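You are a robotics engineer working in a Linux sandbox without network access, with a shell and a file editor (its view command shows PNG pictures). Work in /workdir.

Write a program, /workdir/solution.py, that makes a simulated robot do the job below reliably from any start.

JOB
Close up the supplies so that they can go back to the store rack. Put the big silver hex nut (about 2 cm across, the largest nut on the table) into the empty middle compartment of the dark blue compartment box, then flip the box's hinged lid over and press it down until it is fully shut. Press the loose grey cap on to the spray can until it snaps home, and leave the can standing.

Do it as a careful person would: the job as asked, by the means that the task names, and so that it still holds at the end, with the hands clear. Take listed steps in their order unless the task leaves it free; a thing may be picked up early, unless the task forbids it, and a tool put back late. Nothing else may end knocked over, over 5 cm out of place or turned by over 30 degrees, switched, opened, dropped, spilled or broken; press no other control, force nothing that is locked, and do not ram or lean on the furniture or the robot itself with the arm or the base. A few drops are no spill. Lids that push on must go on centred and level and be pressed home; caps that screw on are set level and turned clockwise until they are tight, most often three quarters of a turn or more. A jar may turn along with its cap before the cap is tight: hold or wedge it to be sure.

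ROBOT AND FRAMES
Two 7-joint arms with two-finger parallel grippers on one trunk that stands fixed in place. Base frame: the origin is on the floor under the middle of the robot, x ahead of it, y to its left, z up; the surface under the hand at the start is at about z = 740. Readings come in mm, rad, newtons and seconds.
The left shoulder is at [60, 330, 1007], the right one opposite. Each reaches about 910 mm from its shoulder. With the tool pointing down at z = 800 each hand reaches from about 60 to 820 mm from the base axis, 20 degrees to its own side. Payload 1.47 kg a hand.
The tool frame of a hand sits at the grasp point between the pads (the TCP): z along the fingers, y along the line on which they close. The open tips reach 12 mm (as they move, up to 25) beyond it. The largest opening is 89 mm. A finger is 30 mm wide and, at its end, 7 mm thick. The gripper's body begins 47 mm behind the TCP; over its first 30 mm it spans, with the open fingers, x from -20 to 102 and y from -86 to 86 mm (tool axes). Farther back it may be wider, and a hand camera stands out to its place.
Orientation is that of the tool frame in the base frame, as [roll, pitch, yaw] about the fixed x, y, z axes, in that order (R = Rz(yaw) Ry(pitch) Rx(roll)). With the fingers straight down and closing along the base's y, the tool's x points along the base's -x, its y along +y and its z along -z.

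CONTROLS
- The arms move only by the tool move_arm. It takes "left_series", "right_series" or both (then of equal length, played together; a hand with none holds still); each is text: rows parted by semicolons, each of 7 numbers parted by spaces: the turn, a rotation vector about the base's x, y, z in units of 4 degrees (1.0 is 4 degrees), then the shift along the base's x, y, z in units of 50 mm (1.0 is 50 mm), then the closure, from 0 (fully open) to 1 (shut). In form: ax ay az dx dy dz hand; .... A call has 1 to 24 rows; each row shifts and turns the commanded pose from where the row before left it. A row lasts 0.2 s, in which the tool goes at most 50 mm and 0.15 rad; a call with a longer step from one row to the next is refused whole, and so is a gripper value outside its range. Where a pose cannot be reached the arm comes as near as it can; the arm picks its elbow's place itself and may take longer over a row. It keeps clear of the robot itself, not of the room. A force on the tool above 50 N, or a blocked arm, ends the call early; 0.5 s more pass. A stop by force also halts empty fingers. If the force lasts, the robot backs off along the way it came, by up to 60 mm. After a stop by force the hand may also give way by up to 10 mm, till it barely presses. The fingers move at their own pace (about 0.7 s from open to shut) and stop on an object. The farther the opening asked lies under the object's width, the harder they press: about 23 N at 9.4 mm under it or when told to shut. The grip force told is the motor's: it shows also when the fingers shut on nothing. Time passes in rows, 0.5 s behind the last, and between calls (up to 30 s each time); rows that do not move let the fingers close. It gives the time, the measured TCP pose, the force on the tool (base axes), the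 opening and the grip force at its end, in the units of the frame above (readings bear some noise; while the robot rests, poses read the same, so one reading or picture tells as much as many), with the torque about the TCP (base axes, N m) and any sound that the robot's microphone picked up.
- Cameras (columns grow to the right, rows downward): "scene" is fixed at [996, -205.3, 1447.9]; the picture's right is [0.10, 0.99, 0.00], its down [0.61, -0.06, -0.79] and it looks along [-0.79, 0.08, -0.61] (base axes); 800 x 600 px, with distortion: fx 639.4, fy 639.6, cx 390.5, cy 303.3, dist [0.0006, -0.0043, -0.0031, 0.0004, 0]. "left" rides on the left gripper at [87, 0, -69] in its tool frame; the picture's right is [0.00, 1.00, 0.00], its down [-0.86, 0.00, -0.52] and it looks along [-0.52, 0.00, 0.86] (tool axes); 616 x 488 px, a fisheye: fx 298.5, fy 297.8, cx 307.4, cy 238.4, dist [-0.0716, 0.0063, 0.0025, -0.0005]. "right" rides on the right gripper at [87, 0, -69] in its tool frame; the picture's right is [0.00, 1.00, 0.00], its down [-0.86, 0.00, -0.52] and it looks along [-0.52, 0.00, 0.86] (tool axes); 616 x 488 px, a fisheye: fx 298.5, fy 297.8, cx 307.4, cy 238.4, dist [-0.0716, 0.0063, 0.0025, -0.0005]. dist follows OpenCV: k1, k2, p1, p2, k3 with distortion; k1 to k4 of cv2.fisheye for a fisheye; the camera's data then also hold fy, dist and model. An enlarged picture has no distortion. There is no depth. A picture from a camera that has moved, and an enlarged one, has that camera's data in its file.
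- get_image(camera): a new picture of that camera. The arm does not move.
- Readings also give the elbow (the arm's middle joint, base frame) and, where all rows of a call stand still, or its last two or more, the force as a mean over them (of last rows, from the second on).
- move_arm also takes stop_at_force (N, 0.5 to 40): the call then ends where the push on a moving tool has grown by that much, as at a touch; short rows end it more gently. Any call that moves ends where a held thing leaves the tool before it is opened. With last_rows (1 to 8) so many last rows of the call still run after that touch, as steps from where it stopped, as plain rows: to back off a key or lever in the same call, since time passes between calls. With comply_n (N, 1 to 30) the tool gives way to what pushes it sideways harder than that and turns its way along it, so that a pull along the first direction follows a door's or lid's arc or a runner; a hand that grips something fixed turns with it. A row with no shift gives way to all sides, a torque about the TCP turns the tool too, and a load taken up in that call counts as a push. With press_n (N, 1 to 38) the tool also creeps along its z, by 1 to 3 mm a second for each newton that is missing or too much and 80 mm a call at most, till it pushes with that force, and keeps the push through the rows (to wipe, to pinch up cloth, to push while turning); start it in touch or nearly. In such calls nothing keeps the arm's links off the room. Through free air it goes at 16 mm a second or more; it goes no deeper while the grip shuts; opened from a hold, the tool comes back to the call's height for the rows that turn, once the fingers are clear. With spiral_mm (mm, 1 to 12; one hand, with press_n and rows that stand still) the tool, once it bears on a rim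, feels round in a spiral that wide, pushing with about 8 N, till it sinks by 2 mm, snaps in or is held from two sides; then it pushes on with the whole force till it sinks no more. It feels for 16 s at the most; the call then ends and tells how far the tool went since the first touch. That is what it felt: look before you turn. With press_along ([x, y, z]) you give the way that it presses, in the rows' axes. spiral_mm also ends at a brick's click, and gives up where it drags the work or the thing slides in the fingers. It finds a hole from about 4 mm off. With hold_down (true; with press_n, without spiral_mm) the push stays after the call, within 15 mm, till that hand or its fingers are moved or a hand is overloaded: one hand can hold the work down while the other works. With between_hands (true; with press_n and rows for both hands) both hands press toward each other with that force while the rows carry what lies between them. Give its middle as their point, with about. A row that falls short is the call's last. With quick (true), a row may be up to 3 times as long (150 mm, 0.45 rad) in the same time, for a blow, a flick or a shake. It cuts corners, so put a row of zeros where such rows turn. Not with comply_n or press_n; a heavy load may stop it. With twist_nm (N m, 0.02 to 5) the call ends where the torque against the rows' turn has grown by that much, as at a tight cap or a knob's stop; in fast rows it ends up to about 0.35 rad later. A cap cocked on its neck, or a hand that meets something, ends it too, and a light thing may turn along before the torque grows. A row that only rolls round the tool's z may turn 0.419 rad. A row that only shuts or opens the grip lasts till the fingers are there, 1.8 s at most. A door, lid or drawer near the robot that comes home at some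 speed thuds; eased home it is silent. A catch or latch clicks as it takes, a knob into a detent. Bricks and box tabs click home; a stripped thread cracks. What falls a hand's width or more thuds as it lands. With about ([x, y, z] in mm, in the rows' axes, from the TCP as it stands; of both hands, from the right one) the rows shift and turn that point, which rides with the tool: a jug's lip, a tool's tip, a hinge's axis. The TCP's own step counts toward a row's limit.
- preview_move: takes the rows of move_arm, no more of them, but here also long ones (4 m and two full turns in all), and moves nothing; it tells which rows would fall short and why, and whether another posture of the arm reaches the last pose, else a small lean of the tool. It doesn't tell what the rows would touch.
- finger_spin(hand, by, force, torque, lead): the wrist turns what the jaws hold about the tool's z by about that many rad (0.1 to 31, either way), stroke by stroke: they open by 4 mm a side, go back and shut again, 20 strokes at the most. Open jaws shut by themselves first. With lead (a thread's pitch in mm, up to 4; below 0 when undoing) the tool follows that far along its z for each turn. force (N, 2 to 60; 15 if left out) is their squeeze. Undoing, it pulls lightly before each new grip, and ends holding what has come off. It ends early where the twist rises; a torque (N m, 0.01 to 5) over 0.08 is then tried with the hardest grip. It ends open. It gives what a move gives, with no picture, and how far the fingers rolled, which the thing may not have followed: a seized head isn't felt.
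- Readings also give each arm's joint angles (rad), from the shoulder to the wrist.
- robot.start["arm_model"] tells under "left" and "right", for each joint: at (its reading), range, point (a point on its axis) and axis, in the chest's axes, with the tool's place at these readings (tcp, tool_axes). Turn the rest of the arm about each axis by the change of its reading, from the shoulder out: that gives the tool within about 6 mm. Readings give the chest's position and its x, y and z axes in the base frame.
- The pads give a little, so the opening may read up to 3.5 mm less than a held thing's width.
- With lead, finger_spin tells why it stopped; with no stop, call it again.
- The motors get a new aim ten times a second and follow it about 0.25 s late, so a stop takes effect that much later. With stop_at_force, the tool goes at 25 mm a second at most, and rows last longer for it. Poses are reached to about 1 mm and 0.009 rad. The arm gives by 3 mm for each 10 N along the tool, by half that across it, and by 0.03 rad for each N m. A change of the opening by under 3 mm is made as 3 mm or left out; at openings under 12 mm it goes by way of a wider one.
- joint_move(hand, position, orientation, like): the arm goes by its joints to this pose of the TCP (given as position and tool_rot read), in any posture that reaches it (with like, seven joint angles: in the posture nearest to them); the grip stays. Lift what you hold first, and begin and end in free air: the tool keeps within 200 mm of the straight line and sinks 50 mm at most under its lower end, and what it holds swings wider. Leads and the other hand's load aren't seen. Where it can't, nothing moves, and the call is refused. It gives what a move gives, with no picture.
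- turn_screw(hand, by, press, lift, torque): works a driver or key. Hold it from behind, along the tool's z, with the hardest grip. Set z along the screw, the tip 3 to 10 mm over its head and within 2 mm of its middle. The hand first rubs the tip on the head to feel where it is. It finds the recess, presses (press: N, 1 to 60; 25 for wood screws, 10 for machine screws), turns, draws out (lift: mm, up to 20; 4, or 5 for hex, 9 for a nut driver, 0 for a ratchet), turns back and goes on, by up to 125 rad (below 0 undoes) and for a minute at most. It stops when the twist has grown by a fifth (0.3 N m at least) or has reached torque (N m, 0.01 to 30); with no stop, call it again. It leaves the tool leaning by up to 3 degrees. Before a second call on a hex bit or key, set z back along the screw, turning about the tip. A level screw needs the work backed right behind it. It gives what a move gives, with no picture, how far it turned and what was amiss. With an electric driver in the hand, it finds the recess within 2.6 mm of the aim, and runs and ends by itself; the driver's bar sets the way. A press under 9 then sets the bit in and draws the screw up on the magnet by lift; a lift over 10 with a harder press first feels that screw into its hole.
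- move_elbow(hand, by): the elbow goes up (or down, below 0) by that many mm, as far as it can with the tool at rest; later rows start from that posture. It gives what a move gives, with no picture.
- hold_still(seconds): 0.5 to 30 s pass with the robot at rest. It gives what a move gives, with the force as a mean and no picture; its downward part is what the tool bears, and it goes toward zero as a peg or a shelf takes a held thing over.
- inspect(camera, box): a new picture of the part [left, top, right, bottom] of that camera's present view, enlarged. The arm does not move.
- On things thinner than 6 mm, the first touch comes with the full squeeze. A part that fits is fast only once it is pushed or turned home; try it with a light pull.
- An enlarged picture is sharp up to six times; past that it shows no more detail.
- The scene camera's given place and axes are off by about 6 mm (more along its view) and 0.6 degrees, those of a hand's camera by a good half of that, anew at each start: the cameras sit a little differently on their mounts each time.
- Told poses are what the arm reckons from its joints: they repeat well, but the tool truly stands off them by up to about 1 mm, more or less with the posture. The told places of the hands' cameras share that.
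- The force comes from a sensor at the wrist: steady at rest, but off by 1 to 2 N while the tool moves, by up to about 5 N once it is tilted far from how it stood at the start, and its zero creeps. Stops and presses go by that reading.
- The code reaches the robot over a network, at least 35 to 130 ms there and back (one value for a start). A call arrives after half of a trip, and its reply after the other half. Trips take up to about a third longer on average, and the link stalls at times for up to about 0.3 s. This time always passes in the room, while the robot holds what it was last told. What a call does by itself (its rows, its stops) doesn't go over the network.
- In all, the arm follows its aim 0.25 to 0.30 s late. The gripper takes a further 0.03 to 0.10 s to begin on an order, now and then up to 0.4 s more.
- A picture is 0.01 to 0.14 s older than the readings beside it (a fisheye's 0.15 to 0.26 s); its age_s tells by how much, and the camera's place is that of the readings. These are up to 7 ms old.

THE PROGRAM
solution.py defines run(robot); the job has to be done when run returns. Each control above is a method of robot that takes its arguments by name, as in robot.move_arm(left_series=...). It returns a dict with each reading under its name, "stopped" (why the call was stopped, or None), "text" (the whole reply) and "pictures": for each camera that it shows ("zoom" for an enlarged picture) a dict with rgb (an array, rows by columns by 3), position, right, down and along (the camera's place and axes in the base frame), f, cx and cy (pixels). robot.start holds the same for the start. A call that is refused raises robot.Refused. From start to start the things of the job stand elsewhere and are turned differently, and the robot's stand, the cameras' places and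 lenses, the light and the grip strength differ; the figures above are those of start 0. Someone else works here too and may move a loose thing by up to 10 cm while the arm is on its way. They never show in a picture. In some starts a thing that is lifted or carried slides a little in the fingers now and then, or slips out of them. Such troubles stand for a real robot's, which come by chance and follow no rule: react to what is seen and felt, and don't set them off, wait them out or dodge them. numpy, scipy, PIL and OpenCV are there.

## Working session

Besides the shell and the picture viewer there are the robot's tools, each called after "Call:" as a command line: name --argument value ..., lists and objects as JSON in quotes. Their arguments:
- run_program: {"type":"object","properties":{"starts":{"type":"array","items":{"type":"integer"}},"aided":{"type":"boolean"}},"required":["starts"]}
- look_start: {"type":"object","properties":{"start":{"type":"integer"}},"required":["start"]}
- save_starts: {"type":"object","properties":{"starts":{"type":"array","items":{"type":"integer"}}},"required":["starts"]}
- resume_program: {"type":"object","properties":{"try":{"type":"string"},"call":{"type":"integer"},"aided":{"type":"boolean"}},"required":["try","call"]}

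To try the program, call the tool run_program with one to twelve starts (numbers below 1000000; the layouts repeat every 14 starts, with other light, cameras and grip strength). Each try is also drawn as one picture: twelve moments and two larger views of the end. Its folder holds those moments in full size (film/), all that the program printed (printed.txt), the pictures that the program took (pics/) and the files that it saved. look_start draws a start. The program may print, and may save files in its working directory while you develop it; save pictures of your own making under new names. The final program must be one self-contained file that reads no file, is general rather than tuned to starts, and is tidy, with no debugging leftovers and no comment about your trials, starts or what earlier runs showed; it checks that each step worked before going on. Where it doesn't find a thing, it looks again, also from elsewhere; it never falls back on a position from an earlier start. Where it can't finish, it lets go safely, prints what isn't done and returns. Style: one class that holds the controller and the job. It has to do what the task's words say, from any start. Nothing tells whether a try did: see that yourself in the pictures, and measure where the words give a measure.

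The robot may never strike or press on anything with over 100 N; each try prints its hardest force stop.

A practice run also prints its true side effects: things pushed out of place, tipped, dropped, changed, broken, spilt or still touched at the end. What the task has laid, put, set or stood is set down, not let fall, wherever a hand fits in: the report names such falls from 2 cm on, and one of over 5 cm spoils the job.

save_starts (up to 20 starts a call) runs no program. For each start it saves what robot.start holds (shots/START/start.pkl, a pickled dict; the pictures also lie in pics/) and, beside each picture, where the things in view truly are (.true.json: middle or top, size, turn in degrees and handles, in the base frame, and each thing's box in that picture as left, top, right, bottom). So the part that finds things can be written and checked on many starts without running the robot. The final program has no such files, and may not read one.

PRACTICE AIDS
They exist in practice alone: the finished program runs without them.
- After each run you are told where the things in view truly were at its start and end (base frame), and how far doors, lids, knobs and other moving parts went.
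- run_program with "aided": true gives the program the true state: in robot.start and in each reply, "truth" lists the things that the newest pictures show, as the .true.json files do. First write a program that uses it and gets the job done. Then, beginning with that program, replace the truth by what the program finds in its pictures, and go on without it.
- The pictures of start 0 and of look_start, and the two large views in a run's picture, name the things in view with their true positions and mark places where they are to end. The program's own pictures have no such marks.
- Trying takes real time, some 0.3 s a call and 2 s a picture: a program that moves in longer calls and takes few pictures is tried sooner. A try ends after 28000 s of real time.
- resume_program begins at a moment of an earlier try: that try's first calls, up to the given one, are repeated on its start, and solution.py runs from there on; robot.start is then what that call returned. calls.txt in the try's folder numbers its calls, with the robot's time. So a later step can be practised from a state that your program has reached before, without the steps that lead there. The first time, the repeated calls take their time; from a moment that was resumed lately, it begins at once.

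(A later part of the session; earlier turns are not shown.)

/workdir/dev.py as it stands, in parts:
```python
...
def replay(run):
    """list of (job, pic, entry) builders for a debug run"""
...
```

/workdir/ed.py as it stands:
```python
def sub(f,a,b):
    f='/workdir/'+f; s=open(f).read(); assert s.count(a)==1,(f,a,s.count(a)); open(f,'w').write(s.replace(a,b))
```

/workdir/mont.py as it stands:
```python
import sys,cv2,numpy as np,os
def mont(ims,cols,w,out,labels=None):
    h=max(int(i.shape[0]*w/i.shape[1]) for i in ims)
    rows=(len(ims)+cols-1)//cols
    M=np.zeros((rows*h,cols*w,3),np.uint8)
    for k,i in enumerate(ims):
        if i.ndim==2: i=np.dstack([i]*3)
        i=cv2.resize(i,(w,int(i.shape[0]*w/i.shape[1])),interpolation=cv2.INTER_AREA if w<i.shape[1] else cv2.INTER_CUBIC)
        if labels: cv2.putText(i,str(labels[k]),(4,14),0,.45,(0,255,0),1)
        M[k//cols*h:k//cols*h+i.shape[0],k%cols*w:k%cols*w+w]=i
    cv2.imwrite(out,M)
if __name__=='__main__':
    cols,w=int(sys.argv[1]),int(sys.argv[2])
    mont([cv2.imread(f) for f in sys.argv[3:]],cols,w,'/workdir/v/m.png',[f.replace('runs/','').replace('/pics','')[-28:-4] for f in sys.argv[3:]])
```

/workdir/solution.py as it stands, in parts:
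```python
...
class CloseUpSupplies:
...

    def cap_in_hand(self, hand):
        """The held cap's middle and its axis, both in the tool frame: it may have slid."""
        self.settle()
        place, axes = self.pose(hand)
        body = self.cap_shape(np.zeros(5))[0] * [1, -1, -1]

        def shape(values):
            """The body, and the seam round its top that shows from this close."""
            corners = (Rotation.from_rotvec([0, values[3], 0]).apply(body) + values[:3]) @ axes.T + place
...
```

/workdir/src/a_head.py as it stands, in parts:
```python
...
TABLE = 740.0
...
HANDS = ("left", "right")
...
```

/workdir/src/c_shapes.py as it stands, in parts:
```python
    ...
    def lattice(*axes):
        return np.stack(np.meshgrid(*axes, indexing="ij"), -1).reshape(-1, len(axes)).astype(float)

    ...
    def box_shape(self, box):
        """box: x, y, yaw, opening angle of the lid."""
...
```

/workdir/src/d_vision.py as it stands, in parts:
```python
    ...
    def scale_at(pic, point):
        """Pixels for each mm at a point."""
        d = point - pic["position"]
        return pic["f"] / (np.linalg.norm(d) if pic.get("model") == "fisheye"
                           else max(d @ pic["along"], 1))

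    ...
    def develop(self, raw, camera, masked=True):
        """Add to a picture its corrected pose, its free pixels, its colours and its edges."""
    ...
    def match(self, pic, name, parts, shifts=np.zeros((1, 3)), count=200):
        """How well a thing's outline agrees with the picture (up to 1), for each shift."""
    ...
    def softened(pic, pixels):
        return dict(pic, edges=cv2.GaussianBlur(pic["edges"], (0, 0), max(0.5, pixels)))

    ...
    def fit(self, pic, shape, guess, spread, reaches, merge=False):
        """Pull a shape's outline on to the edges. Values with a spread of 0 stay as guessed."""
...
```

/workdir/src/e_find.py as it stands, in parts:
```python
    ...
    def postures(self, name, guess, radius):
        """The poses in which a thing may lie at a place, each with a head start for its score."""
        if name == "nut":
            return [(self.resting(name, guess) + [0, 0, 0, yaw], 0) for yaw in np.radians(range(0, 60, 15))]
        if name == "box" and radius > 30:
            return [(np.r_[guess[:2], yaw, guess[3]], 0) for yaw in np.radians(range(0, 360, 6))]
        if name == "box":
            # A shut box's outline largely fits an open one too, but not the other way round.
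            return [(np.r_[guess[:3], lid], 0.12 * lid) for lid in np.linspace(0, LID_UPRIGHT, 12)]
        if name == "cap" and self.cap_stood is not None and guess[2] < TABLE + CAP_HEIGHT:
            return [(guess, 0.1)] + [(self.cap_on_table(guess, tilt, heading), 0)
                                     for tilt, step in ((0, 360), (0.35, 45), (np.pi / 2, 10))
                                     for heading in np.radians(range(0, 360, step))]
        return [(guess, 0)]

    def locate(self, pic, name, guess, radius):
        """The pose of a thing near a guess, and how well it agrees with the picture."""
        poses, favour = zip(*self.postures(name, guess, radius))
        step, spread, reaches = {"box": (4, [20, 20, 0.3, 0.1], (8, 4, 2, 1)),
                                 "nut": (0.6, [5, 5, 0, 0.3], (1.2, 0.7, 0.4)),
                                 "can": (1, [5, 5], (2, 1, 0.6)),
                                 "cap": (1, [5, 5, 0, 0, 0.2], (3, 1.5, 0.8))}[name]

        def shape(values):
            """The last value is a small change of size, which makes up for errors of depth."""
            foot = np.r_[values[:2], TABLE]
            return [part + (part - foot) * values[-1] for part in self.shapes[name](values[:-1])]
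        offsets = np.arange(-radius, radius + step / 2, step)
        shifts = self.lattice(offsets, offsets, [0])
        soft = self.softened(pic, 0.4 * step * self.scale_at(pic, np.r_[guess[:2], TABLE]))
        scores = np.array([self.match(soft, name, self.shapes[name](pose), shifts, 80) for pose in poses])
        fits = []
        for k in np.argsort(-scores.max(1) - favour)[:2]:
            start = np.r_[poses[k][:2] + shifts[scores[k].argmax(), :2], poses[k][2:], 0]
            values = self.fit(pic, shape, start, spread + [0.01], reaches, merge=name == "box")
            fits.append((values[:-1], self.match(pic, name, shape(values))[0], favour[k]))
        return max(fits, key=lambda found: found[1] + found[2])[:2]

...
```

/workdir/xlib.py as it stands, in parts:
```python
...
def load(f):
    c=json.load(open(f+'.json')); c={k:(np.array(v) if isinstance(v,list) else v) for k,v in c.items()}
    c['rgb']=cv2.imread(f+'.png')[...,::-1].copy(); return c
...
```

View /workdir/v/s.png

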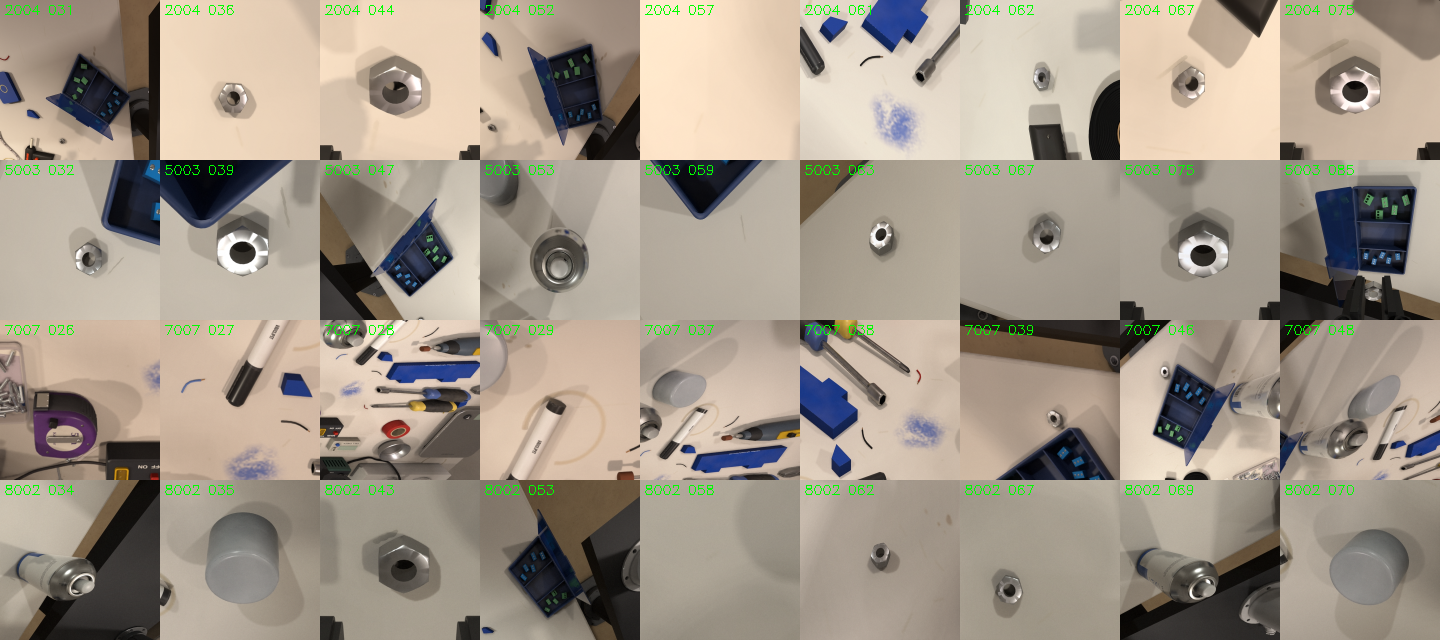

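```bash
cd /workdir && cat > bx.py <<'E'
from dev import *
import sys,os
np.set_printoptions(precision=2,suppress=True,linewidth=200)
def both(j,pic,guess,radius):
    poses,fav=zip(*j.postures('box',guess,radius)); fav=np.array(fav)
    o=np.arange(-radius,radius+2,4); sh=j.lattice(o,o,[0]); soft=j.softened(pic,1.6*j.scale_at(pic,np.r_[guess[:2],TABLE]))
    sc=np.array([j.match(soft,'box',j.box_shape(p),sh,80) for p in poses])
    def shape(v):
        foot=np.r_[v[:2],TABLE]; return [p+(p-foot)*v[-1] for p in j.box_shape(v[:-1])]
    F=[]
    for k in range(12):
        v=j.fit(pic,shape,np.r_[poses[k][:2]+sh[sc[k].argmax(),:2],poses[k][2:],0],[20,20,.3,.1,.01],(8,4,2,1),True)
        F.append((sc[k].max(),fav[k],v[3],j.match(pic,'box',shape(v))[0]))
    return np.array(F)
R=[]
part=int(sys.argv[1])
ds=[d[5:] for d in sorted(glob.glob('runs/0*')) if int(d[5:8]) in(14,17,19,21)]
for r in ds[part::2]:
    log,get=replay(r); L=open(f'runs/{r}/printed.txt').read().split('\n'); state=1.6; ph={}; sw=False
    for l in L:
        if '>> swing_lid' in l: sw=True
        if sw and 'LOC' in l and ' box r 30' in l and float(l.split('[')[1].split(']')[0].split()[3])<0.3 and state>1: state=0.17
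        if '<< press_lid True' in l: state=0
        if ' LOC ' in l: ph[int(l.split()[2])]=state
    for n,e in enumerate(log):
        for c in e['calls']:
            if c[0]=='box' and c[2]<=30 and c[4]>0.55:
                j,pic,e=get(n); R.append((r,n,ph[n],both(j,pic,c[1],c[2])))
if part==0:
    log,get=replay('017_start29'); j,_,e=get(3); j.mount={h:np.zeros(6) for h in HANDS}; j.table_tint={}
    def P(f):
        q=json.load(open(f[:-3]+'json')); return j.develop(dict(q,rgb=cv2.imread(f)[...,::-1].copy()),'right',False)
    P('runs/022_start113/pics/000_right.png')
    for n in '095 112 126 155 182 210'.split():
        R.append(('113',n,0,both(j,P(glob.glob(f'runs/022_start113/pics/{n}*.png')[0]),np.array([310,-351,np.radians(-60),0]),30)))
pickle.dump(R,open(f'bx{part}.pkl','wb'))
E
export OMP_NUM_THREADS=1; python3 bx.py 0 & python3 bx.py 1; wait; python3 - <<'E'
import pickle,numpy as np
np.set_printoptions(precision=2,suppress=True,linewidth=200)
R=pickle.load(open('bx0.pkl','rb'))+pickle.load(open('bx1.pkl','rb')); print(len(R))
for nm,sel in(('open',lambda t:t>1),('shut',lambda t:t<1)):
    d=sorted((F[F[:,2]>1.0,3].max()-F[F[:,2]<.3,3].max(),r,n) for r,n,t,F in R if sel(t))
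    print(nm,len(d),'open-minus-shut',['%.2f %s:%s'%x for x in (d[:7] if nm=='open' else d[-7:])])
for w in (1,.7,.5):
  for mode in ('old','new'):
    bad=[]
    for r,n,t,F in R:
        ks=list(np.argsort(-F[:,0]-w*F[:,1])[:2])+([F[:,0].argmax()] if mode=='new' else [])
        k=max(ks,key=lambda k:F[k,3]+w*F[k,1])
        if abs(F[k,2]-t)>(0.3 if t>1 else 0.08): bad.append(f'{r}:{n} {t}>{F[k,2]:.2f}')
    print(w,mode,len(bad),bad[:8])
E
```

```text
171Traceback (most recent call last):
  File "<stdin>", line 5, in <module>
  File "<stdin>", line 5, in <genexpr>
    return umr_maximum(a, axis, None, out, keepdims, initial, where)
ValueError: zero-size array to reduction operation maximum which has no identity
```

```bash
cd /workdir && for s in 022_start2004 022_start5003 022_start8002 017_start32 022_start4008; do echo $s; awk '{printf "%s:%s ", $2, substr($4,1,3)}' runs/$s/calls.txt | cut -d' ' -f28-54; echo; done
```

```text
022_start2004
24.2:ins 24.4:pre 26.4:mov 27.5:hol 27.5:ins 27.9:get 28.2:pre 30.2:mov 35.0:mov 36.0:hol 36.0:ins 39.0:mov 39.9:mov 41.1:mov 41.3:pre 43.9:mov 44.9:hol 45.0:ins 45.2:pre 47.1:mov 48.1:hol 48.1:ins 48.6:get 48.7:get 48.8:get 48.9:ins 49.4:ins

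022_start5003
23.0:hol 23.0:ins 23.5:get 23.8:pre 26.4:mov 31.2:mov 32.2:hol 32.2:ins 35.1:mov 36.1:mov 37.1:mov 37.1:pre 39.1:mov 40.2:hol 40.2:ins 40.4:pre 43.4:mov 44.1:mov 45.2:hol 45.2:ins 45.4:pre 48.1:mov 50.5:mov 51.5:hol 51.6:ins 52.1:get 52.2:get

022_start8002
27.2:hol 27.2:ins 27.7:get 27.9:ins 28.1:ins 28.5:pre 30.1:mov 35.5:mov 38.1:mov 38.9:mov 40.0:hol 40.1:ins 43.1:mov 44.5:mov 45.7:mov 45.8:pre 49.4:mov 50.2:mov 51.3:hol 51.4:ins 51.7:pre 55.5:mov 56.5:hol 56.6:ins 57.1:get 57.3:get 57.4:get

017_start32
24.0:ins 24.2:pre 25.6:mov 26.6:hol 26.7:ins 27.2:get 28.0:pre 32.8:mov 37.6:mov 38.7:hol 38.7:ins 41.7:mov 42.9:mov 44.1:mov 44.1:pre 46.7:mov 47.8:hol 47.8:ins 48.0:pre 49.4:mov 50.5:hol 50.6:ins 51.0:get 51.1:get 51.2:get 51.3:ins 51.7:pre

022_start4008
22.8:pre 24.2:mov 25.2:hol 25.3:ins 25.8:get 26.6:pre 31.6:mov 32.4:mov 37.2:mov 38.2:hol 38.3:ins 41.2:mov 42.0:mov 43.0:mov 44.4:mov 45.5:hol 45.9:pre 51.3:mov 54.9:mov 55.9:hol 56.0:ins 61.5:mov 66.1:mov 66.9:mov 68.4:mov 68.5:pre 70.7:mov
```

```bash
cd /workdir && cat > bxa.py <<'E'
import pickle,numpy as np
np.set_printoptions(precision=2,suppress=True,linewidth=200)
R=pickle.load(open('bx0.pkl','rb'))+pickle.load(open('bx1.pkl','rb')); print(len(R))
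for nm,sel in(('open',lambda t:t>1),('shut',lambda t:t<1)):
    d=sorted((F[F[:,2]>1.0,3].max(initial=0)-F[F[:,2]<.3,3].max(initial=0),r.replace('start',''),n) for r,n,t,F in R if sel(t))
    print(nm,len(d),'open-minus-shut',['%.2f %s:%s'%x for x in (d[:6] if nm=='open' else d[-9:])])
for w in (1,.7,.5):
  for mode in ('old','new'):
    bad=[]
    for r,n,t,F in R:
        ks=list(np.argsort(-F[:,0]-w*F[:,1])[:2])+([F[:,0].argmax()] if mode=='new' else [])
        k=max(ks,key=lambda k:F[k,3]+w*F[k,1])
        if abs(F[k,2]-t)>(0.3 if t>1 else 0.08): bad.append(f'{r.replace("start","")}:{n} {t}>{F[k,2]:.2f}')
    print(w,mode,len(bad),bad[:9])
E
python3 bxa.py
```

```text
171
open 120 open-minus-shut ['-0.10 017_30:23', '-0.10 014_27:25', '-0.07 017_33:24', '-0.07 017_27:25', '-0.06 017_32:33', '-0.06 014_21:42']
shut 51 open-minus-shut ['-0.21 017_35:34', '-0.21 017_34:26', '-0.21 014_15:24', '-0.21 014_16:25', '-0.21 113:182', '-0.21 019_41:27', '-0.20 014_19:29', '-0.18 014_27:27', '-0.18 021_106:35']
1 old 3 ['113:126 0>1.43', '113:155 0>1.43', '113:182 0>1.30']
1 new 0 []
0.7 old 0 []
0.7 new 0 []
0.5 old 1 ['017_30:23 1.6>-0.02']
0.5 new 1 ['017_30:23 1.6>-0.02']
```

```bash
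cd /workdir && cp solution.py solution_v2.py && python3 - <<'E'
from ed import sub
E_='src/e_find.py'
sub(E_,'0.12 * lid','0.09 * lid')
sub(E_,'''        fits = []
        for k in np.argsort(-scores.max(1) - favour)[:2]:
''','''        best, fits = scores.max(1), []
        for k in {best.argmax(), *np.argsort(-best - favour)[:2]}:
''')
E
sed -i 's/for w in (1,.7,.5)/for w in (.75,)/' bxa.py; python3 bxa.py | tail -1
OMP_NUM_THREADS=1 python3 - <<'E'
from dev import *
np.set_printoptions(precision=2,suppress=True,linewidth=200)
n_=0
for d in sorted(glob.glob('runs/01[56]*')):
    log,get=replay(d[5:]); seen=False
    for n,e in enumerate(log):
        seen|='cap_in_hand' in e.get('by',[]) or any(c[0]=='cap' and c[1][2]>900 for c in e['calls'])
        for c in e['calls']:
            if seen and c[0]=='cap' and c[1][2]<800 and c[4]>0.3 and len(c[1])==5:
                j,pic,e=get(n); j.cap_stood=1; p,s=j.locate(pic,'cap',c[1],c[2]); n_+=1
                if abs(p[3]-c[3][3])>0.1 or np.abs(p[:2]-c[3][:2]).max()>2 or (s>0.48)!=(c[4]>0.55): print(d,n,c[3],round(c[4],2),'->',p,round(s,2),e['truth'].get('cap'))
print(n_,'cap views replayed')
E
./build.sh; md5sum solution.py
```

```text
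0.75 new 0 []
21 cap views replayed
d5e2c1ee1b178a7a8f0fa075305e5781  solution.py
```

Call:
run_program --starts '[124,125,126,127,128,129,130,131,132,133,134,135]'

```text
start 124: the program ran to its end; ended at 177 s after 134 calls; force stops 0; side effects: none; picture: runs/023_start124/film.png
truly, at the start (base frame, mm): nut middle [300.0, 85.0, 744.0], turned -4.0 degrees; parts organiser top [247.0, -213.0, 743.0], turned -107.0 degrees; organiser lid middle [199.0, -198.0, 818.0], turned to 91.9 degrees (shut 0.0, open 92.0); spray can middle [365.0, 329.0, 829.0], turned 50.0 degrees; lid middle [380.0, 230.0, 766.0], turned -90.0 degrees; marker pen middle [500.0, 295.0, 749.0], turned -20.0 degrees; terminal block middle [298.0, -163.0, 750.0], turned -94.0 degrees; terminal block middle [270.0, -177.0, 748.0], turned -108.0 degrees; terminal block middle [258.0, -154.0, 748.0], turned -87.0 degrees; terminal block middle [241.0, -167.0, 750.0], turned -98.0 degrees; terminal block middle [230.0, -146.0, 750.0], turned -121.0 degrees; parts organiser middle [247.0, -213.0, 753.0], turned -107.0 degrees; plastic offcut middle [545.0, 336.0, 746.0], turned 84.0 degrees; terminal block middle [261.0, -260.0, 748.0], turned -78.0 degrees; sanding drum middle [512.0, 403.0, 761.0], turned to 0.0 degrees (shut 0.0, open 360.0); terminal block middle [232.0, -254.0, 750.0], turned -128.0 degrees
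truly, at the end (base frame, mm): parts organiser top [247.0, -214.0, 743.0], turned -107.0 degrees; organiser lid middle [248.0, -214.0, 768.0], turned to -0.0 degrees (shut 0.0, open 92.0); spray can middle [365.0, 329.0, 829.0], turned 50.0 degrees; lid middle [365.0, 329.0, 913.0], turned -75.0 degrees; rotary tool switch middle [505.0, 502.0, 786.0], slid to 0.0 (shut 0.0, open 8.0); sanding drum middle [512.0, 403.0, 761.0], turned to 0.0 degrees (shut 0.0, open 360.0); rotary tool middle [505.0, 498.0, 761.0], turned -86.0 degrees; wire offcut middle [482.0, 410.0, 741.0], turned -36.0 degrees; plastic offcut middle [488.0, -379.0, 746.0], turned 151.0 degrees; sensor mount plate middle [525.0, -460.0, 746.0], turned -96.0 degrees; parts organiser middle [247.0, -214.0, 753.0], turned -107.0 degrees; marker pen middle [500.0, 295.0, 749.0], turned -20.0 degrees; plastic offcut middle [545.0, 336.0, 746.0], turned 84.0 degrees
truly, parts that move: organiser lid turns from 0 (shut) to 92 (open) degrees: 91.9 at the start, -0 to 91.9 on the way, -0 at the end; sanding drum turns from 0 (shut) to 360 (open) degrees: 0 at the start, 0 to 0 on the way, 0 at the end; glue gun switch slides from 0 (shut) to 8 (open) mm: 0 at the start, 0 to 0 on the way, 0 at the end; rotary tool switch slides from 0 (shut) to 8 (open) mm: 0 at the start, 0 to 0 on the way, 0 at the end; tape hook slides from 0 (shut) to 58 (open) mm: -0 at the start, -0 to -0 on the way, -0 at the end

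start 125: the program ran to its end; ended at 173 s after 125 calls; force stops 0; side effects: none; picture: runs/023_start125/film.png
truly, at the start (base frame, mm): nut middle [330.0, -6.0, 744.0], turned -2.0 degrees; parts organiser top [354.0, -341.0, 743.0], turned 171.0 degrees; organiser lid middle [362.0, -291.0, 818.0], turned to 91.8 degrees (shut 0.0, open 92.0); spray can middle [230.0, 148.0, 829.0], turned -169.0 degrees; lid middle [380.0, 230.0, 766.0], turned -90.0 degrees; terminal block middle [408.0, -386.0, 750.0], turned -165.0 degrees; terminal block middle [395.0, -367.0, 750.0], turned 168.0 degrees; terminal block middle [410.0, -352.0, 750.0], turned -180.0 degrees; terminal block middle [391.0, -340.0, 748.0], turned 170.0 degrees; plastic offcut middle [488.0, -379.0, 746.0], turned 151.0 degrees; terminal block middle [417.0, -325.0, 748.0], turned 141.0 degrees; parts organiser middle [354.0, -341.0, 753.0], turned 171.0 degrees; sensor mount plate middle [525.0, -460.0, 746.0], turned -96.0 degrees; terminal block middle [306.0, -365.0, 750.0], turned -179.0 degrees; terminal block middle [312.0, -334.0, 750.0], turned 149.0 degrees; terminal block middle [298.0, -346.0, 750.0], turned 164.0 degrees
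truly, at the end (base frame, mm): parts organiser top [355.0, -341.0, 743.0], turned 171.0 degrees; organiser lid middle [355.0, -342.0, 768.0], turned to -0.0 degrees (shut 0.0, open 92.0); spray can middle [230.0, 148.0, 829.0], turned -169.0 degrees; lid middle [230.0, 148.0, 913.0], turned -125.0 degrees; parts organiser middle [355.0, -341.0, 753.0], turned 171.0 degrees; sanding drum middle [512.0, 403.0, 761.0], turned to 0.0 degrees (shut 0.0, open 360.0); rotary tool middle [505.0, 498.0, 761.0], turned -86.0 degrees; plastic offcut middle [488.0, -379.0, 746.0], turned 151.0 degrees; wire offcut middle [487.0, -519.0, 741.0], turned -8.0 degrees; sensor mount plate middle [525.0, -460.0, 746.0], turned -96.0 degrees; marker pen middle [500.0, 295.0, 749.0], turned -20.0 degrees; wire offcut middle [512.0, -550.0, 741.0], turned -32.0 degrees; plastic offcut middle [545.0, 336.0, 746.0], turned 84.0 degrees; wire offcut middle [484.0, -633.0, 741.0], turned 78.0 degrees
truly, parts that move: organiser lid turns from 0 (shut) to 92 (open) degrees: 91.8 at the start, -0 to 91.8 on the way, -0 at the end; rotary tool switch slides from 0 (shut) to 8 (open) mm: 0 at the start, 0 to 0 on the way, 0 at the end; glue gun switch slides from 0 (shut) to 8 (open) mm: 0 at the start, 0 to 0 on the way, 0 at the end; sanding drum turns from 0 (shut) to 360 (open) degrees: 0 at the start, 0 to 0 on the way, 0 at the end; glue gun trigger slides from 0 (shut) to 8 (open) mm: -0 at the start, -0 to -0 on the way, -0 at the end; tape lock slides from 0 (shut) to 6 (open) mm: 0 at the start, 0 to 0 on the way, 0 at the end

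start 126: the program ran to its end; ended at 171 s after 129 calls; force stops 0; side effects: none; picture: runs/023_start126/film.png
truly, at the start (base frame, mm): nut middle [437.0, 23.0, 744.0], turned 77.0 degrees; parts organiser top [305.0, -382.0, 743.0], turned -131.0 degrees; organiser lid middle [267.0, -349.0, 818.0], turned to 91.8 degrees (shut 0.0, open 92.0); spray can middle [272.0, -27.0, 829.0], turned 90.0 degrees; terminal block middle [300.0, -435.0, 750.0], turned -121.0 degrees; terminal block middle [279.0, -432.0, 750.0], turned -138.0 degrees; terminal block middle [372.0, -360.0, 750.0], turned -107.0 degrees; terminal block middle [349.0, -360.0, 750.0], turned -133.0 degrees; terminal block middle [277.0, -414.0, 750.0], turned -152.0 degrees; parts organiser middle [305.0, -382.0, 753.0], turned -131.0 degrees; wire offcut middle [487.0, -519.0, 741.0], turned -8.0 degrees; terminal block middle [344.0, -341.0, 750.0], turned -121.0 degrees; terminal block middle [323.0, -350.0, 748.0], turned -132.0 degrees; terminal block middle [253.0, -416.0, 750.0], turned -144.0 degrees; sensor mount plate middle [525.0, -460.0, 746.0], turned -96.0 degrees; plastic offcut middle [488.0, -379.0, 746.0], turned 151.0 degrees
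truly, at the end (base frame, mm): parts organiser top [306.0, -382.0, 743.0], turned -131.0 degrees; organiser lid middle [307.0, -383.0, 768.0], turned to -0.0 degrees (shut 0.0, open 92.0); spray can middle [272.0, -27.0, 829.0], turned 90.0 degrees; parts organiser middle [306.0, -382.0, 753.0], turned -131.0 degrees; rotary tool switch middle [505.0, 502.0, 786.0], slid to 0.0 (shut 0.0, open 8.0); sanding drum middle [512.0, 403.0, 761.0], turned to 0.0 degrees (shut 0.0, open 360.0); rotary tool middle [505.0, 498.0, 761.0], turned -86.0 degrees; plastic offcut middle [488.0, -379.0, 746.0], turned 151.0 degrees; wire offcut middle [487.0, -519.0, 741.0], turned -8.0 degrees; sensor mount plate middle [525.0, -460.0, 746.0], turned -96.0 degrees; marker pen middle [500.0, 295.0, 749.0], turned -20.0 degrees; wire offcut middle [512.0, -550.0, 741.0], turned -32.0 degrees; plastic offcut middle [545.0, 336.0, 746.0], turned 84.0 degrees; wire offcut middle [484.0, -633.0, 741.0], turned 78.0 degrees
truly, parts that move: organiser lid turns from 0 (shut) to 92 (open) degrees: 91.8 at the start, -0 to 91.8 on the way, -0 at the end; rotary tool switch slides from 0 (shut) to 8 (open) mm: 0 at the start, 0 to 0 on the way, 0 at the end; sanding drum turns from 0 (shut) to 360 (open) degrees: 0 at the start, 0 to 0 on the way, 0 at the end; tape hook slides from 0 (shut) to 58 (open) mm: -0 at the start, -0 to -0 on the way, -0 at the end; glue gun switch slides from 0 (shut) to 8 (open) mm: 0 at the start, 0 to 0 on the way, 0 at the end; glue gun trigger slides from 0 (shut) to 8 (open) mm: -0 at the start, -0 to -0 on the way, -0 at the end; tape lock slides from 0 (shut) to 6 (open) mm: 0 at the start, 0 to 0 on the way, 0 at the end

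start 127: the program ran to its end; ended at 195 s after 155 calls; force stops 0; side effects: none; picture: runs/023_start127/film.png
truly, at the start (base frame, mm): nut middle [491.0, -86.0, 744.0], turned -124.0 degrees; parts organiser top [307.0, -351.0, 743.0], turned -60.0 degrees; organiser lid middle [264.0, -376.0, 818.0], turned to 90.8 degrees (shut 0.0, open 92.0); spray can middle [313.0, 182.0, 829.0], turned -50.0 degrees; terminal block middle [319.0, -300.0, 748.0], turned -81.0 degrees; terminal block middle [305.0, -285.0, 750.0], turned -25.0 degrees; terminal block middle [356.0, -371.0, 750.0], turned -42.0 degrees; terminal block middle [276.0, -297.0, 750.0], turned -47.0 degrees; parts organiser middle [307.0, -351.0, 753.0], turned -60.0 degrees; terminal block middle [271.0, -323.0, 750.0], turned -57.0 degrees; terminal block middle [327.0, -390.0, 750.0], turned -79.0 degrees; terminal block middle [358.0, -393.0, 748.0], turned -64.0 degrees; terminal block middle [249.0, -315.0, 750.0], turned -76.0 degrees; lid middle [430.0, 280.0, 766.0], turned -90.0 degrees; terminal block middle [326.0, -412.0, 750.0], turned -70.0 degrees; terminal block middle [300.0, -404.0, 750.0], turned -56.0 degrees
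truly, at the end (base frame, mm): parts organiser top [308.0, -351.0, 743.0], turned -60.0 degrees; organiser lid middle [309.0, -351.0, 768.0], turned to -0.0 degrees (shut 0.0, open 92.0); spray can middle [313.0, 182.0, 829.0], turned -50.0 degrees; lid middle [313.0, 182.0, 913.0], turned -121.0 degrees; parts organiser middle [308.0, -351.0, 753.0], turned -60.0 degrees; rotary tool switch middle [555.0, 552.0, 786.0], slid to 0.0 (shut 0.0, open 8.0); wire offcut middle [532.0, 460.0, 741.0], turned -36.0 degrees; sanding drum middle [562.0, 453.0, 761.0], turned to 0.0 degrees (shut 0.0, open 360.0); wire offcut middle [537.0, -469.0, 741.0], turned -8.0 degrees; rotary tool middle [555.0, 548.0, 761.0], turned -86.0 degrees; plastic offcut middle [538.0, -329.0, 746.0], turned 151.0 degrees; marker pen middle [550.0, 345.0, 749.0], turned -20.0 degrees; wire offcut middle [562.0, -500.0, 741.0], turned -32.0 degrees; sensor mount plate middle [575.0, -410.0, 746.0], turned -96.0 degrees
truly, parts that move: organiser lid turns from 0 (shut) to 92 (open) degrees: 90.8 at the start, -0 to 90.8 on the way, -0 at the end; rotary tool switch slides from 0 (shut) to 8 (open) mm: 0 at the start, 0 to 0 on the way, 0 at the end; sanding drum turns from 0 (shut) to 360 (open) degrees: 0 at the start, 0 to 0 on the way, 0 at the end; glue gun switch slides from 0 (shut) to 8 (open) mm: 0 at the start, 0 to 0 on the way, 0 at the end; glue gun trigger slides from 0 (shut) to 8 (open) mm: -0 at the start, -0 to -0 on the way, -0 at the end

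start 128: the program ran to its end; ended at 166 s after 126 calls; force stops 0; side effects: none; picture: runs/023_start128/film.png
truly, at the start (base frame, mm): nut middle [494.0, -217.0, 744.0], turned -3.0 degrees; parts organiser top [335.0, -331.0, 743.0], turned 131.0 degrees; organiser lid middle [373.0, -298.0, 818.0], turned to 91.2 degrees (shut 0.0, open 92.0); spray can middle [306.0, 152.0, 829.0], turned -120.0 degrees; terminal block middle [349.0, -399.0, 750.0], turned 159.0 degrees; terminal block middle [376.0, -377.0, 750.0], turned 146.0 degrees; terminal block middle [357.0, -370.0, 748.0], turned 124.0 degrees; terminal block middle [376.0, -353.0, 750.0], turned 134.0 degrees; terminal block middle [395.0, -341.0, 751.0], turned -137.0 degrees; parts organiser middle [335.0, -331.0, 753.0], turned 131.0 degrees; terminal block middle [283.0, -321.0, 750.0], turned 141.0 degrees; terminal block middle [305.0, -295.0, 750.0], turned 110.0 degrees; terminal block middle [282.0, -296.0, 750.0], turned 128.0 degrees; terminal block middle [330.0, -275.0, 750.0], turned 131.0 degrees; terminal block middle [306.0, -277.0, 750.0], turned 109.0 degrees; plastic offcut middle [538.0, -329.0, 746.0], turned 151.0 degrees
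truly, at the end (base frame, mm): parts organiser top [337.0, -332.0, 743.0], turned 131.0 degrees; organiser lid middle [337.0, -332.0, 768.0], turned to -0.0 degrees (shut 0.0, open 92.0); spray can middle [306.0, 152.0, 829.0], turned -120.0 degrees; lid middle [306.0, 152.0, 913.0], turned -119.0 degrees; parts organiser middle [337.0, -332.0, 753.0], turned 131.0 degrees; rotary tool switch middle [555.0, 552.0, 786.0], slid to 0.0 (shut 0.0, open 8.0); sanding drum middle [562.0, 453.0, 761.0], turned to 0.0 degrees (shut 0.0, open 360.0); wire offcut middle [537.0, -469.0, 741.0], turned -8.0 degrees; rotary tool middle [555.0, 548.0, 761.0], turned -86.0 degrees; marker pen middle [550.0, 345.0, 749.0], turned -20.0 degrees; plastic offcut middle [538.0, -329.0, 746.0], turned 151.0 degrees; wire offcut middle [562.0, -500.0, 741.0], turned -32.0 degrees; sensor mount plate middle [575.0, -410.0, 746.0], turned -96.0 degrees
truly, parts that move: organiser lid turns from 0 (shut) to 92 (open) degrees: 91.2 at the start, -0 to 91.2 on the way, -0 at the end; rotary tool switch slides from 0 (shut) to 8 (open) mm: 0 at the start, 0 to 0 on the way, 0 at the end; sanding drum turns from 0 (shut) to 360 (open) degrees: 0 at the start, 0 to 0 on the way, 0 at the end; glue gun switch slides from 0 (shut) to 8 (open) mm: 0 at the start, 0 to 0 on the way, 0 at the end; glue gun trigger slides from 0 (shut) to 8 (open) mm: -0 at the start, -0 to -0 on the way, -0 at the end; tape lock slides from 0 (shut) to 6 (open) mm: 0 at the start, 0 to 0 on the way, 0 at the end

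start 129: the program ran to its end; ended at 211 s after 164 calls; force stops 0; side effects: none; picture: runs/023_start129/film.png
truly, at the start (base frame, mm): nut middle [484.0, 161.0, 744.0], turned 17.0 degrees; parts organiser top [438.0, -467.0, 743.0], turned -130.0 degrees; organiser lid middle [399.0, -435.0, 818.0], turned to 91.8 degrees (shut 0.0, open 92.0); spray can middle [501.0, -30.0, 829.0], turned -65.0 degrees; terminal block middle [381.0, -482.0, 750.0], turned -139.0 degrees; terminal block middle [411.0, -500.0, 750.0], turned -151.0 degrees; terminal block middle [387.0, -502.0, 750.0], turned -143.0 degrees; terminal block middle [413.0, -518.0, 750.0], turned -137.0 degrees; terminal block middle [434.0, -521.0, 750.0], turned -120.0 degrees; parts organiser middle [438.0, -467.0, 753.0], turned -130.0 degrees; terminal block middle [455.0, -435.0, 748.0], turned -131.0 degrees; terminal block middle [481.0, -444.0, 750.0], turned -132.0 degrees; terminal block middle [476.0, -425.0, 750.0], turned -120.0 degrees; terminal block middle [457.0, -405.0, 748.0], turned -159.0 degrees; terminal block middle [504.0, -443.0, 750.0], turned -105.0 degrees; plastic offcut middle [538.0, -379.0, 746.0], turned 151.0 degrees
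truly, at the end (base frame, mm): parts organiser top [439.0, -468.0, 743.0], turned -130.0 degrees; organiser lid middle [440.0, -469.0, 768.0], turned to -0.0 degrees (shut 0.0, open 92.0); spray can middle [501.0, -30.0, 829.0], turned -65.0 degrees; parts organiser middle [439.0, -468.0, 753.0], turned -130.0 degrees; rotary tool middle [555.0, 498.0, 761.0], turned -86.0 degrees; sanding drum middle [562.0, 403.0, 761.0], turned to 0.0 degrees (shut 0.0, open 360.0); plastic offcut middle [538.0, -379.0, 746.0], turned 151.0 degrees; sensor mount plate middle [575.0, -460.0, 746.0], turned -96.0 degrees
truly, parts that move: organiser lid turns from 0 (shut) to 92 (open) degrees: 91.8 at the start, -0 to 91.8 on the way, -0 at the end; rotary tool switch slides from 0 (shut) to 8 (open) mm: 0 at the start, 0 to 0 on the way, 0 at the end; sanding drum turns from 0 (shut) to 360 (open) degrees: 0 at the start, 0 to 0 on the way, 0 at the end; tape lock slides from 0 (shut) to 6 (open) mm: 0 at the start, 0 to 0 on the way, 0 at the end; glue gun switch slides from 0 (shut) to 8 (open) mm: 0 at the start, 0 to 0 on the way, 0 at the end; glue gun trigger slides from 0 (shut) to 8 (open) mm: -0 at the start, -0 to -0 on the way, -0 at the end

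start 130: the program ran to its end; ended at 166 s after 130 calls; force stops 0; side effects: none; picture: runs/023_start130/film.png
truly, at the start (base frame, mm): nut middle [486.0, -93.0, 744.0], turned 117.0 degrees; parts organiser top [392.0, -127.0, 743.0], turned 93.0 degrees; organiser lid middle [442.0, -124.0, 818.0], turned to 91.8 degrees (shut 0.0, open 92.0); spray can middle [291.0, 325.0, 829.0], turned 44.0 degrees; lid middle [430.0, 280.0, 766.0], turned -90.0 degrees; terminal block middle [389.0, -84.0, 750.0], turned 72.0 degrees; terminal block middle [358.0, -86.0, 750.0], turned 103.0 degrees; terminal block middle [375.0, -73.0, 750.0], turned 86.0 degrees; terminal block middle [405.0, -66.0, 750.0], turned 81.0 degrees; parts organiser middle [392.0, -127.0, 753.0], turned 93.0 degrees; terminal block middle [423.0, -77.0, 750.0], turned 84.0 degrees; terminal block middle [376.0, -173.0, 750.0], turned 91.0 degrees; terminal block middle [401.0, -163.0, 748.0], turned 92.0 degrees; terminal block middle [393.0, -184.0, 750.0], turned 103.0 degrees; terminal block middle [360.0, -190.0, 750.0], turned 118.0 degrees; terminal block middle [421.0, -186.0, 748.0], turned 64.0 degrees
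truly, at the end (base frame, mm): parts organiser top [393.0, -126.0, 743.0], turned 93.0 degrees; organiser lid middle [393.0, -126.0, 768.0], turned to -0.0 degrees (shut 0.0, open 92.0); spray can middle [291.0, 325.0, 829.0], turned 44.0 degrees; lid middle [291.0, 325.0, 913.0], turned -89.0 degrees; rotary tool switch middle [555.0, 552.0, 786.0], slid to 0.0 (shut 0.0, open 8.0); wire offcut middle [532.0, 460.0, 741.0], turned -36.0 degrees; sanding drum middle [562.0, 453.0, 761.0], turned to 0.0 degrees (shut 0.0, open 360.0); rotary tool middle [555.0, 548.0, 761.0], turned -86.0 degrees; plastic offcut middle [538.0, -329.0, 746.0], turned 151.0 degrees; marker pen middle [550.0, 345.0, 749.0], turned -20.0 degrees; sensor mount plate middle [575.0, -410.0, 746.0], turned -96.0 degrees
truly, parts that move: organiser lid turns from 0 (shut) to 92 (open) degrees: 91.8 at the start, -0 to 91.8 on the way, -0 at the end; rotary tool switch slides from 0 (shut) to 8 (open) mm: 0 at the start, 0 to 0 on the way, 0 at the end; glue gun trigger slides from 0 (shut) to 8 (open) mm: -0 at the start, -0 to -0 on the way, -0 at the end; glue gun switch slides from 0 (shut) to 8 (open) mm: 0 at the start, 0 to 0 on the way, 0 at the end; sanding drum turns from 0 (shut) to 360 (open) degrees: 0 at the start, 0 to 0 on the way, 0 at the end; tape lock slides from 0 (shut) to 6 (open) mm: 0 at the start, 0 to 0 on the way, 0 at the end

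start 131: the program ran to its end; ended at 187 s after 143 calls; force stops 0; side effects: none; picture: runs/023_start131/film.png
truly, at the start (base frame, mm): nut middle [370.0, -179.0, 744.0], turned 124.0 degrees; parts organiser top [430.0, -91.0, 743.0], turned -164.0 degrees; organiser lid middle [416.0, -43.0, 818.0], turned to 91.8 degrees (shut 0.0, open 92.0); spray can middle [555.0, 115.0, 829.0], turned 126.0 degrees; lid middle [480.0, 230.0, 766.0], turned -90.0 degrees; terminal block middle [381.0, -119.0, 750.0], turned -171.0 degrees; terminal block middle [397.0, -133.0, 750.0], turned -154.0 degrees; terminal block middle [389.0, -103.0, 750.0], turned 174.0 degrees; terminal block middle [368.0, -91.0, 750.0], turned -177.0 degrees; terminal block middle [375.0, -71.0, 750.0], turned -173.0 degrees; parts organiser middle [430.0, -91.0, 753.0], turned -164.0 degrees; terminal block middle [478.0, -97.0, 750.0], turned -167.0 degrees; terminal block middle [463.0, -74.0, 748.0], turned -165.0 degrees; terminal block middle [485.0, -78.0, 750.0], turned -155.0 degrees; terminal block middle [498.0, -109.0, 750.0], turned -140.0 degrees; terminal block middle [481.0, -50.0, 748.0], turned 166.0 degrees
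truly, at the end (base frame, mm): parts organiser top [431.0, -90.0, 743.0], turned -164.0 degrees; organiser lid middle [431.0, -91.0, 768.0], turned to -0.0 degrees (shut 0.0, open 92.0); spray can middle [554.0, 115.0, 829.0], turned 126.0 degrees; rotary tool switch middle [605.0, 502.0, 786.0], slid to 0.0 (shut 0.0, open 8.0)
truly, parts that move: organiser lid turns from 0 (shut) to 92 (open) degrees: 91.8 at the start, -0 to 91.8 on the way, -0 at the end; rotary tool switch slides from 0 (shut) to 8 (open) mm: 0 at the start, 0 to 0 on the way, 0 at the end; glue gun switch slides from 0 (shut) to 8 (open) mm: 0 at the start, 0 to 0 on the way, 0 at the end; tape hook slides from 0 (shut) to 58 (open) mm: -0 at the start, -0 to -0 on the way, -0 at the end; sanding drum turns from 0 (shut) to 360 (open) degrees: 0 at the start, 0 to 0 on the way, 0 at the end; tape lock slides from 0 (shut) to 6 (open) mm: 0 at the start, 0 to 0 on the way, 0 at the end

start 132: the program ran to its end; ended at 185 s after 132 calls; force stops 0; side effects: none; picture: runs/023_start132/film.png
truly, at the start (base frame, mm): nut middle [328.0, 115.0, 744.0], turned -151.0 degrees; parts organiser top [450.0, -273.0, 743.0], turned -89.0 degrees; organiser lid middle [400.0, -274.0, 818.0], turned to 91.8 degrees (shut 0.0, open 92.0); spray can middle [500.0, 35.0, 829.0], turned 167.0 degrees; terminal block middle [423.0, -214.0, 748.0], turned -118.0 degrees; terminal block middle [417.0, -322.0, 750.0], turned -98.0 degrees; terminal block middle [442.0, -237.0, 748.0], turned -90.0 degrees; terminal block middle [451.0, -216.0, 750.0], turned -79.0 degrees; parts organiser middle [450.0, -273.0, 753.0], turned -89.0 degrees; terminal block middle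 [451.0, -316.0, 750.0], turned -110.0 degrees; terminal block middle [435.0, -333.0, 750.0], turned -101.0 degrees; terminal block middle [467.0, -228.0, 750.0], turned -91.0 degrees; terminal block middle [465.0, -327.0, 750.0], turned -96.0 degrees; terminal block middle [484.0, -212.0, 750.0], turned -64.0 degrees; terminal block middle [482.0, -316.0, 750.0], turned -79.0 degrees; lid middle [480.0, 230.0, 766.0], turned -90.0 degrees
truly, at the end (base frame, mm): parts organiser top [451.0, -273.0, 743.0], turned -89.0 degrees; organiser lid middle [452.0, -273.0, 768.0], turned to -0.0 degrees (shut 0.0, open 92.0); spray can middle [500.0, 35.0, 829.0], turned 168.0 degrees; parts organiser middle [451.0, -273.0, 753.0], turned -89.0 degrees; rotary tool switch middle [605.0, 502.0, 786.0], slid to 0.0 (shut 0.0, open 8.0)
truly, parts that move: organiser lid turns from 0 (shut) to 92 (open) degrees: 91.8 at the start, -0 to 91.8 on the way, -0 at the end; sanding drum turns from 0 (shut) to 360 (open) degrees: 0 at the start, 0 to 0 on the way, 0 at the end; rotary tool switch slides from 0 (shut) to 8 (open) mm: 0 at the start, 0 to 0 on the way, 0 at the end; glue gun switch slides from 0 (shut) to 8 (open) mm: 0 at the start, 0 to 0 on the way, 0 at the end; glue gun trigger slides from 0 (shut) to 8 (open) mm: -0 at the start, -0 to -0 on the way, -0 at the end; tape hook slides from 0 (shut) to 58 (open) mm: -0 at the start, -0 to -0 on the way, -0 at the end; tape lock slides from 0 (shut) to 6 (open) mm: 0 at the start, 0 to 0 on the way, 0 at the end

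start 133: the program ran to its end; ended at 191 s after 143 calls; force stops 0; side effects: none; picture: runs/023_start133/film.png
truly, at the start (base frame, mm): nut middle [256.0, -60.0, 744.0], turned -57.0 degrees; parts organiser top [346.0, -70.0, 743.0], turned 124.0 degrees; organiser lid middle [388.0, -42.0, 818.0], turned to 91.8 degrees (shut 0.0, open 92.0); spray can middle [396.0, 80.0, 829.0], turned 173.0 degrees; lid middle [380.0, 230.0, 766.0], turned -90.0 degrees; marker pen middle [500.0, 295.0, 749.0], turned -20.0 degrees; terminal block middle [350.0, -140.0, 750.0], turned 148.0 degrees; terminal block middle [356.0, -118.0, 750.0], turned 121.0 degrees; terminal block middle [376.0, -118.0, 750.0], turned 133.0 degrees; terminal block middle [372.0, -96.0, 748.0], turned 123.0 degrees; terminal block middle [401.0, -106.0, 748.0], turned 94.0 degrees; terminal block middle [348.0, -11.0, 750.0], turned 115.0 degrees; plastic offcut middle [545.0, 336.0, 746.0], turned 84.0 degrees; parts organiser middle [346.0, -70.0, 753.0], turned 124.0 degrees; terminal block middle [327.0, -11.0, 750.0], turned 111.0 degrees; machine screw middle [631.0, 123.0, 744.0], turned 158.0 degrees
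truly, at the end (base frame, mm): parts organiser top [348.0, -69.0, 743.0], turned 124.0 degrees; organiser lid middle [347.0, -69.0, 768.0], turned to -0.0 degrees (shut 0.0, open 92.0); spray can middle [396.0, 80.0, 829.0], turned 173.0 degrees; rotary tool switch middle [505.0, 502.0, 786.0], slid to 0.0 (shut 0.0, open 8.0); sanding drum middle [512.0, 403.0, 761.0], turned to 0.0 degrees (shut 0.0, open 360.0); rotary tool middle [505.0, 498.0, 761.0], turned -86.0 degrees; wire offcut middle [482.0, 410.0, 741.0], turned -36.0 degrees; plastic offcut middle [488.0, -379.0, 746.0], turned 151.0 degrees; lid middle [396.0, 80.0, 914.0], turned -105.0 degrees; sensor mount plate middle [525.0, -460.0, 746.0], turned -96.0 degrees; marker pen middle [500.0, 295.0, 749.0], turned -20.0 degrees; plastic offcut middle [545.0, 336.0, 746.0], turned 84.0 degrees
truly, parts that move: organiser lid turns from 0 (shut) to 92 (open) degrees: 91.8 at the start, -0 to 91.8 on the way, -0 at the end; sanding drum turns from 0 (shut) to 360 (open) degrees: 0 at the start, 0 to 0 on the way, 0 at the end; tape lock slides from 0 (shut) to 6 (open) mm: 0 at the start, 0 to 0 on the way, 0 at the end; rotary tool switch slides from 0 (shut) to 8 (open) mm: 0 at the start, 0 to 0 on the way, 0 at the end; glue gun switch slides from 0 (shut) to 8 (open) mm: 0 at the start, 0 to 0 on the way, 0 at the end

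start 134: the program ran to its end; ended at 185 s after 134 calls; force stops 0; side effects: none; picture: runs/023_start134/film.png
truly, at the start (base frame, mm): nut middle [492.0, -67.0, 744.0], turned -79.0 degrees; parts organiser top [303.0, -441.0, 743.0], turned -85.0 degrees; organiser lid middle [253.0, -445.0, 818.0], turned to 91.8 degrees (shut 0.0, open 92.0); spray can middle [335.0, -109.0, 829.0], turned -145.0 degrees; terminal block middle [333.0, -378.0, 750.0], turned -61.0 degrees; terminal block middle [318.0, -395.0, 750.0], turned -87.0 degrees; terminal block middle [300.0, -384.0, 750.0], turned -75.0 degrees; terminal block middle [293.0, -406.0, 748.0], turned -86.0 degrees; terminal block middle [338.0, -482.0, 750.0], turned -75.0 degrees; parts organiser middle [303.0, -441.0, 753.0], turned -85.0 degrees; terminal block middle [272.0, -383.0, 748.0], turned -115.0 degrees; terminal block middle [307.0, -484.0, 750.0], turned -106.0 degrees; terminal block middle [321.0, -494.0, 750.0], turned -92.0 degrees; terminal block middle [291.0, -502.0, 750.0], turned -98.0 degrees; terminal block middle [273.0, -491.0, 750.0], turned -94.0 degrees; lid middle [430.0, 180.0, 766.0], turned -90.0 degrees
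truly, at the end (base frame, mm): parts organiser top [303.0, -441.0, 743.0], turned -85.0 degrees; organiser lid middle [304.0, -441.0, 768.0], turned to -0.0 degrees (shut 0.0, open 92.0); spray can middle [335.0, -109.0, 829.0], turned -145.0 degrees; parts organiser middle [303.0, -441.0, 753.0], turned -85.0 degrees; lid middle [335.0, -109.0, 914.0], turned -120.0 degrees; rotary tool switch middle [555.0, 452.0, 786.0], slid to 0.0 (shut 0.0, open 8.0); rotary tool middle [555.0, 448.0, 761.0], turned -86.0 degrees; plastic offcut middle [538.0, -429.0, 746.0], turned 151.0 degrees; wire offcut middle [532.0, 360.0, 741.0], turned -36.0 degrees; sanding drum middle [562.0, 353.0, 761.0], turned to 0.0 degrees (shut 0.0, open 360.0); wire offcut middle [537.0, -569.0, 741.0], turned -8.0 degrees
truly, parts that move: organiser lid turns from 0 (shut) to 92 (open) degrees: 91.8 at the start, -0 to 91.8 on the way, -0 at the end; rotary tool switch slides from 0 (shut) to 8 (open) mm: 0 at the start, 0 to 0 on the way, 0 at the end; glue gun switch slides from 0 (shut) to 8 (open) mm: 0 at the start, 0 to 0 on the way, 0 at the end; glue gun trigger slides from 0 (shut) to 8 (open) mm: -0 at the start, -0 to -0 on the way, -0 at the end; sanding drum turns from 0 (shut) to 360 (open) degrees: 0 at the start, 0 to 0 on the way, 0 at the end

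start 135: the program ran to its end; ended at 168 s after 135 calls; force stops 0; side effects: none; picture: runs/023_start135/film.png
truly, at the start (base frame, mm): nut middle [393.0, -277.0, 744.0], turned 164.0 degrees; parts organiser top [358.0, -206.0, 743.0], turned -168.0 degrees; organiser lid middle [348.0, -157.0, 818.0], turned to 91.8 degrees (shut 0.0, open 92.0); spray can middle [457.0, 43.0, 829.0], turned -124.0 degrees; terminal block middle [406.0, -215.0, 750.0], turned -170.0 degrees; terminal block middle [425.0, -228.0, 750.0], turned -143.0 degrees; terminal block middle [322.0, -246.0, 750.0], turned -158.0 degrees; terminal block middle [414.0, -196.0, 750.0], turned -158.0 degrees; parts organiser middle [358.0, -206.0, 753.0], turned -168.0 degrees; terminal block middle [392.0, -192.0, 748.0], turned -169.0 degrees; terminal block middle [316.0, -215.0, 750.0], turned 171.0 degrees; terminal block middle [307.0, -231.0, 750.0], turned -175.0 degrees; terminal block middle [411.0, -168.0, 748.0], turned 163.0 degrees; terminal block middle [296.0, -202.0, 750.0], turned 179.0 degrees; terminal block middle [304.0, -183.0, 750.0], turned -177.0 degrees; glue gun trigger middle [618.0, -268.0, 755.0], slid to -0.0 (shut 0.0, open 8.0)
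truly, at the end (base frame, mm): parts organiser top [360.0, -206.0, 743.0], turned -168.0 degrees; organiser lid middle [360.0, -206.0, 768.0], turned to -0.0 degrees (shut 0.0, open 92.0); spray can middle [457.0, 43.0, 829.0], turned -124.0 degrees; rotary tool switch middle [555.0, 452.0, 786.0], slid to 0.0 (shut 0.0, open 8.0); rotary tool middle [555.0, 448.0, 761.0], turned -86.0 degrees; parts organiser middle [360.0, -206.0, 753.0], turned -168.0 degrees; plastic offcut middle [538.0, -429.0, 746.0], turned 151.0 degrees; wire offcut middle [532.0, 360.0, 741.0], turned -36.0 degrees; sanding drum middle [562.0, 353.0, 761.0], turned to 0.0 degrees (shut 0.0, open 360.0); wire offcut middle [537.0, -569.0, 741.0], turned -8.0 degrees
truly, parts that move: organiser lid turns from 0 (shut) to 92 (open) degrees: 91.8 at the start, -0 to 91.8 on the way, -0 at the end; glue gun trigger slides from 0 (shut) to 8 (open) mm: -0 at the start, -0 to -0 on the way, -0 at the end; rotary tool switch slides from 0 (shut) to 8 (open) mm: 0 at the start, 0 to 0 on the way, 0 at the end; tape hook slides from 0 (shut) to 58 (open) mm: -0 at the start, -0 to -0 on the way, -0 at the end; glue gun switch slides from 0 (shut) to 8 (open) mm: 0 at the start, 0 to 0 on the way, 0 at the end; sanding drum turns from 0 (shut) to 360 (open) degrees: 0 at the start, 0 to 0 on the way, 0 at the end; tape lock slides from 0 (shut) to 6 (open) mm: 0 at the start, 0 to 0 on the way, 0 at the end
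```

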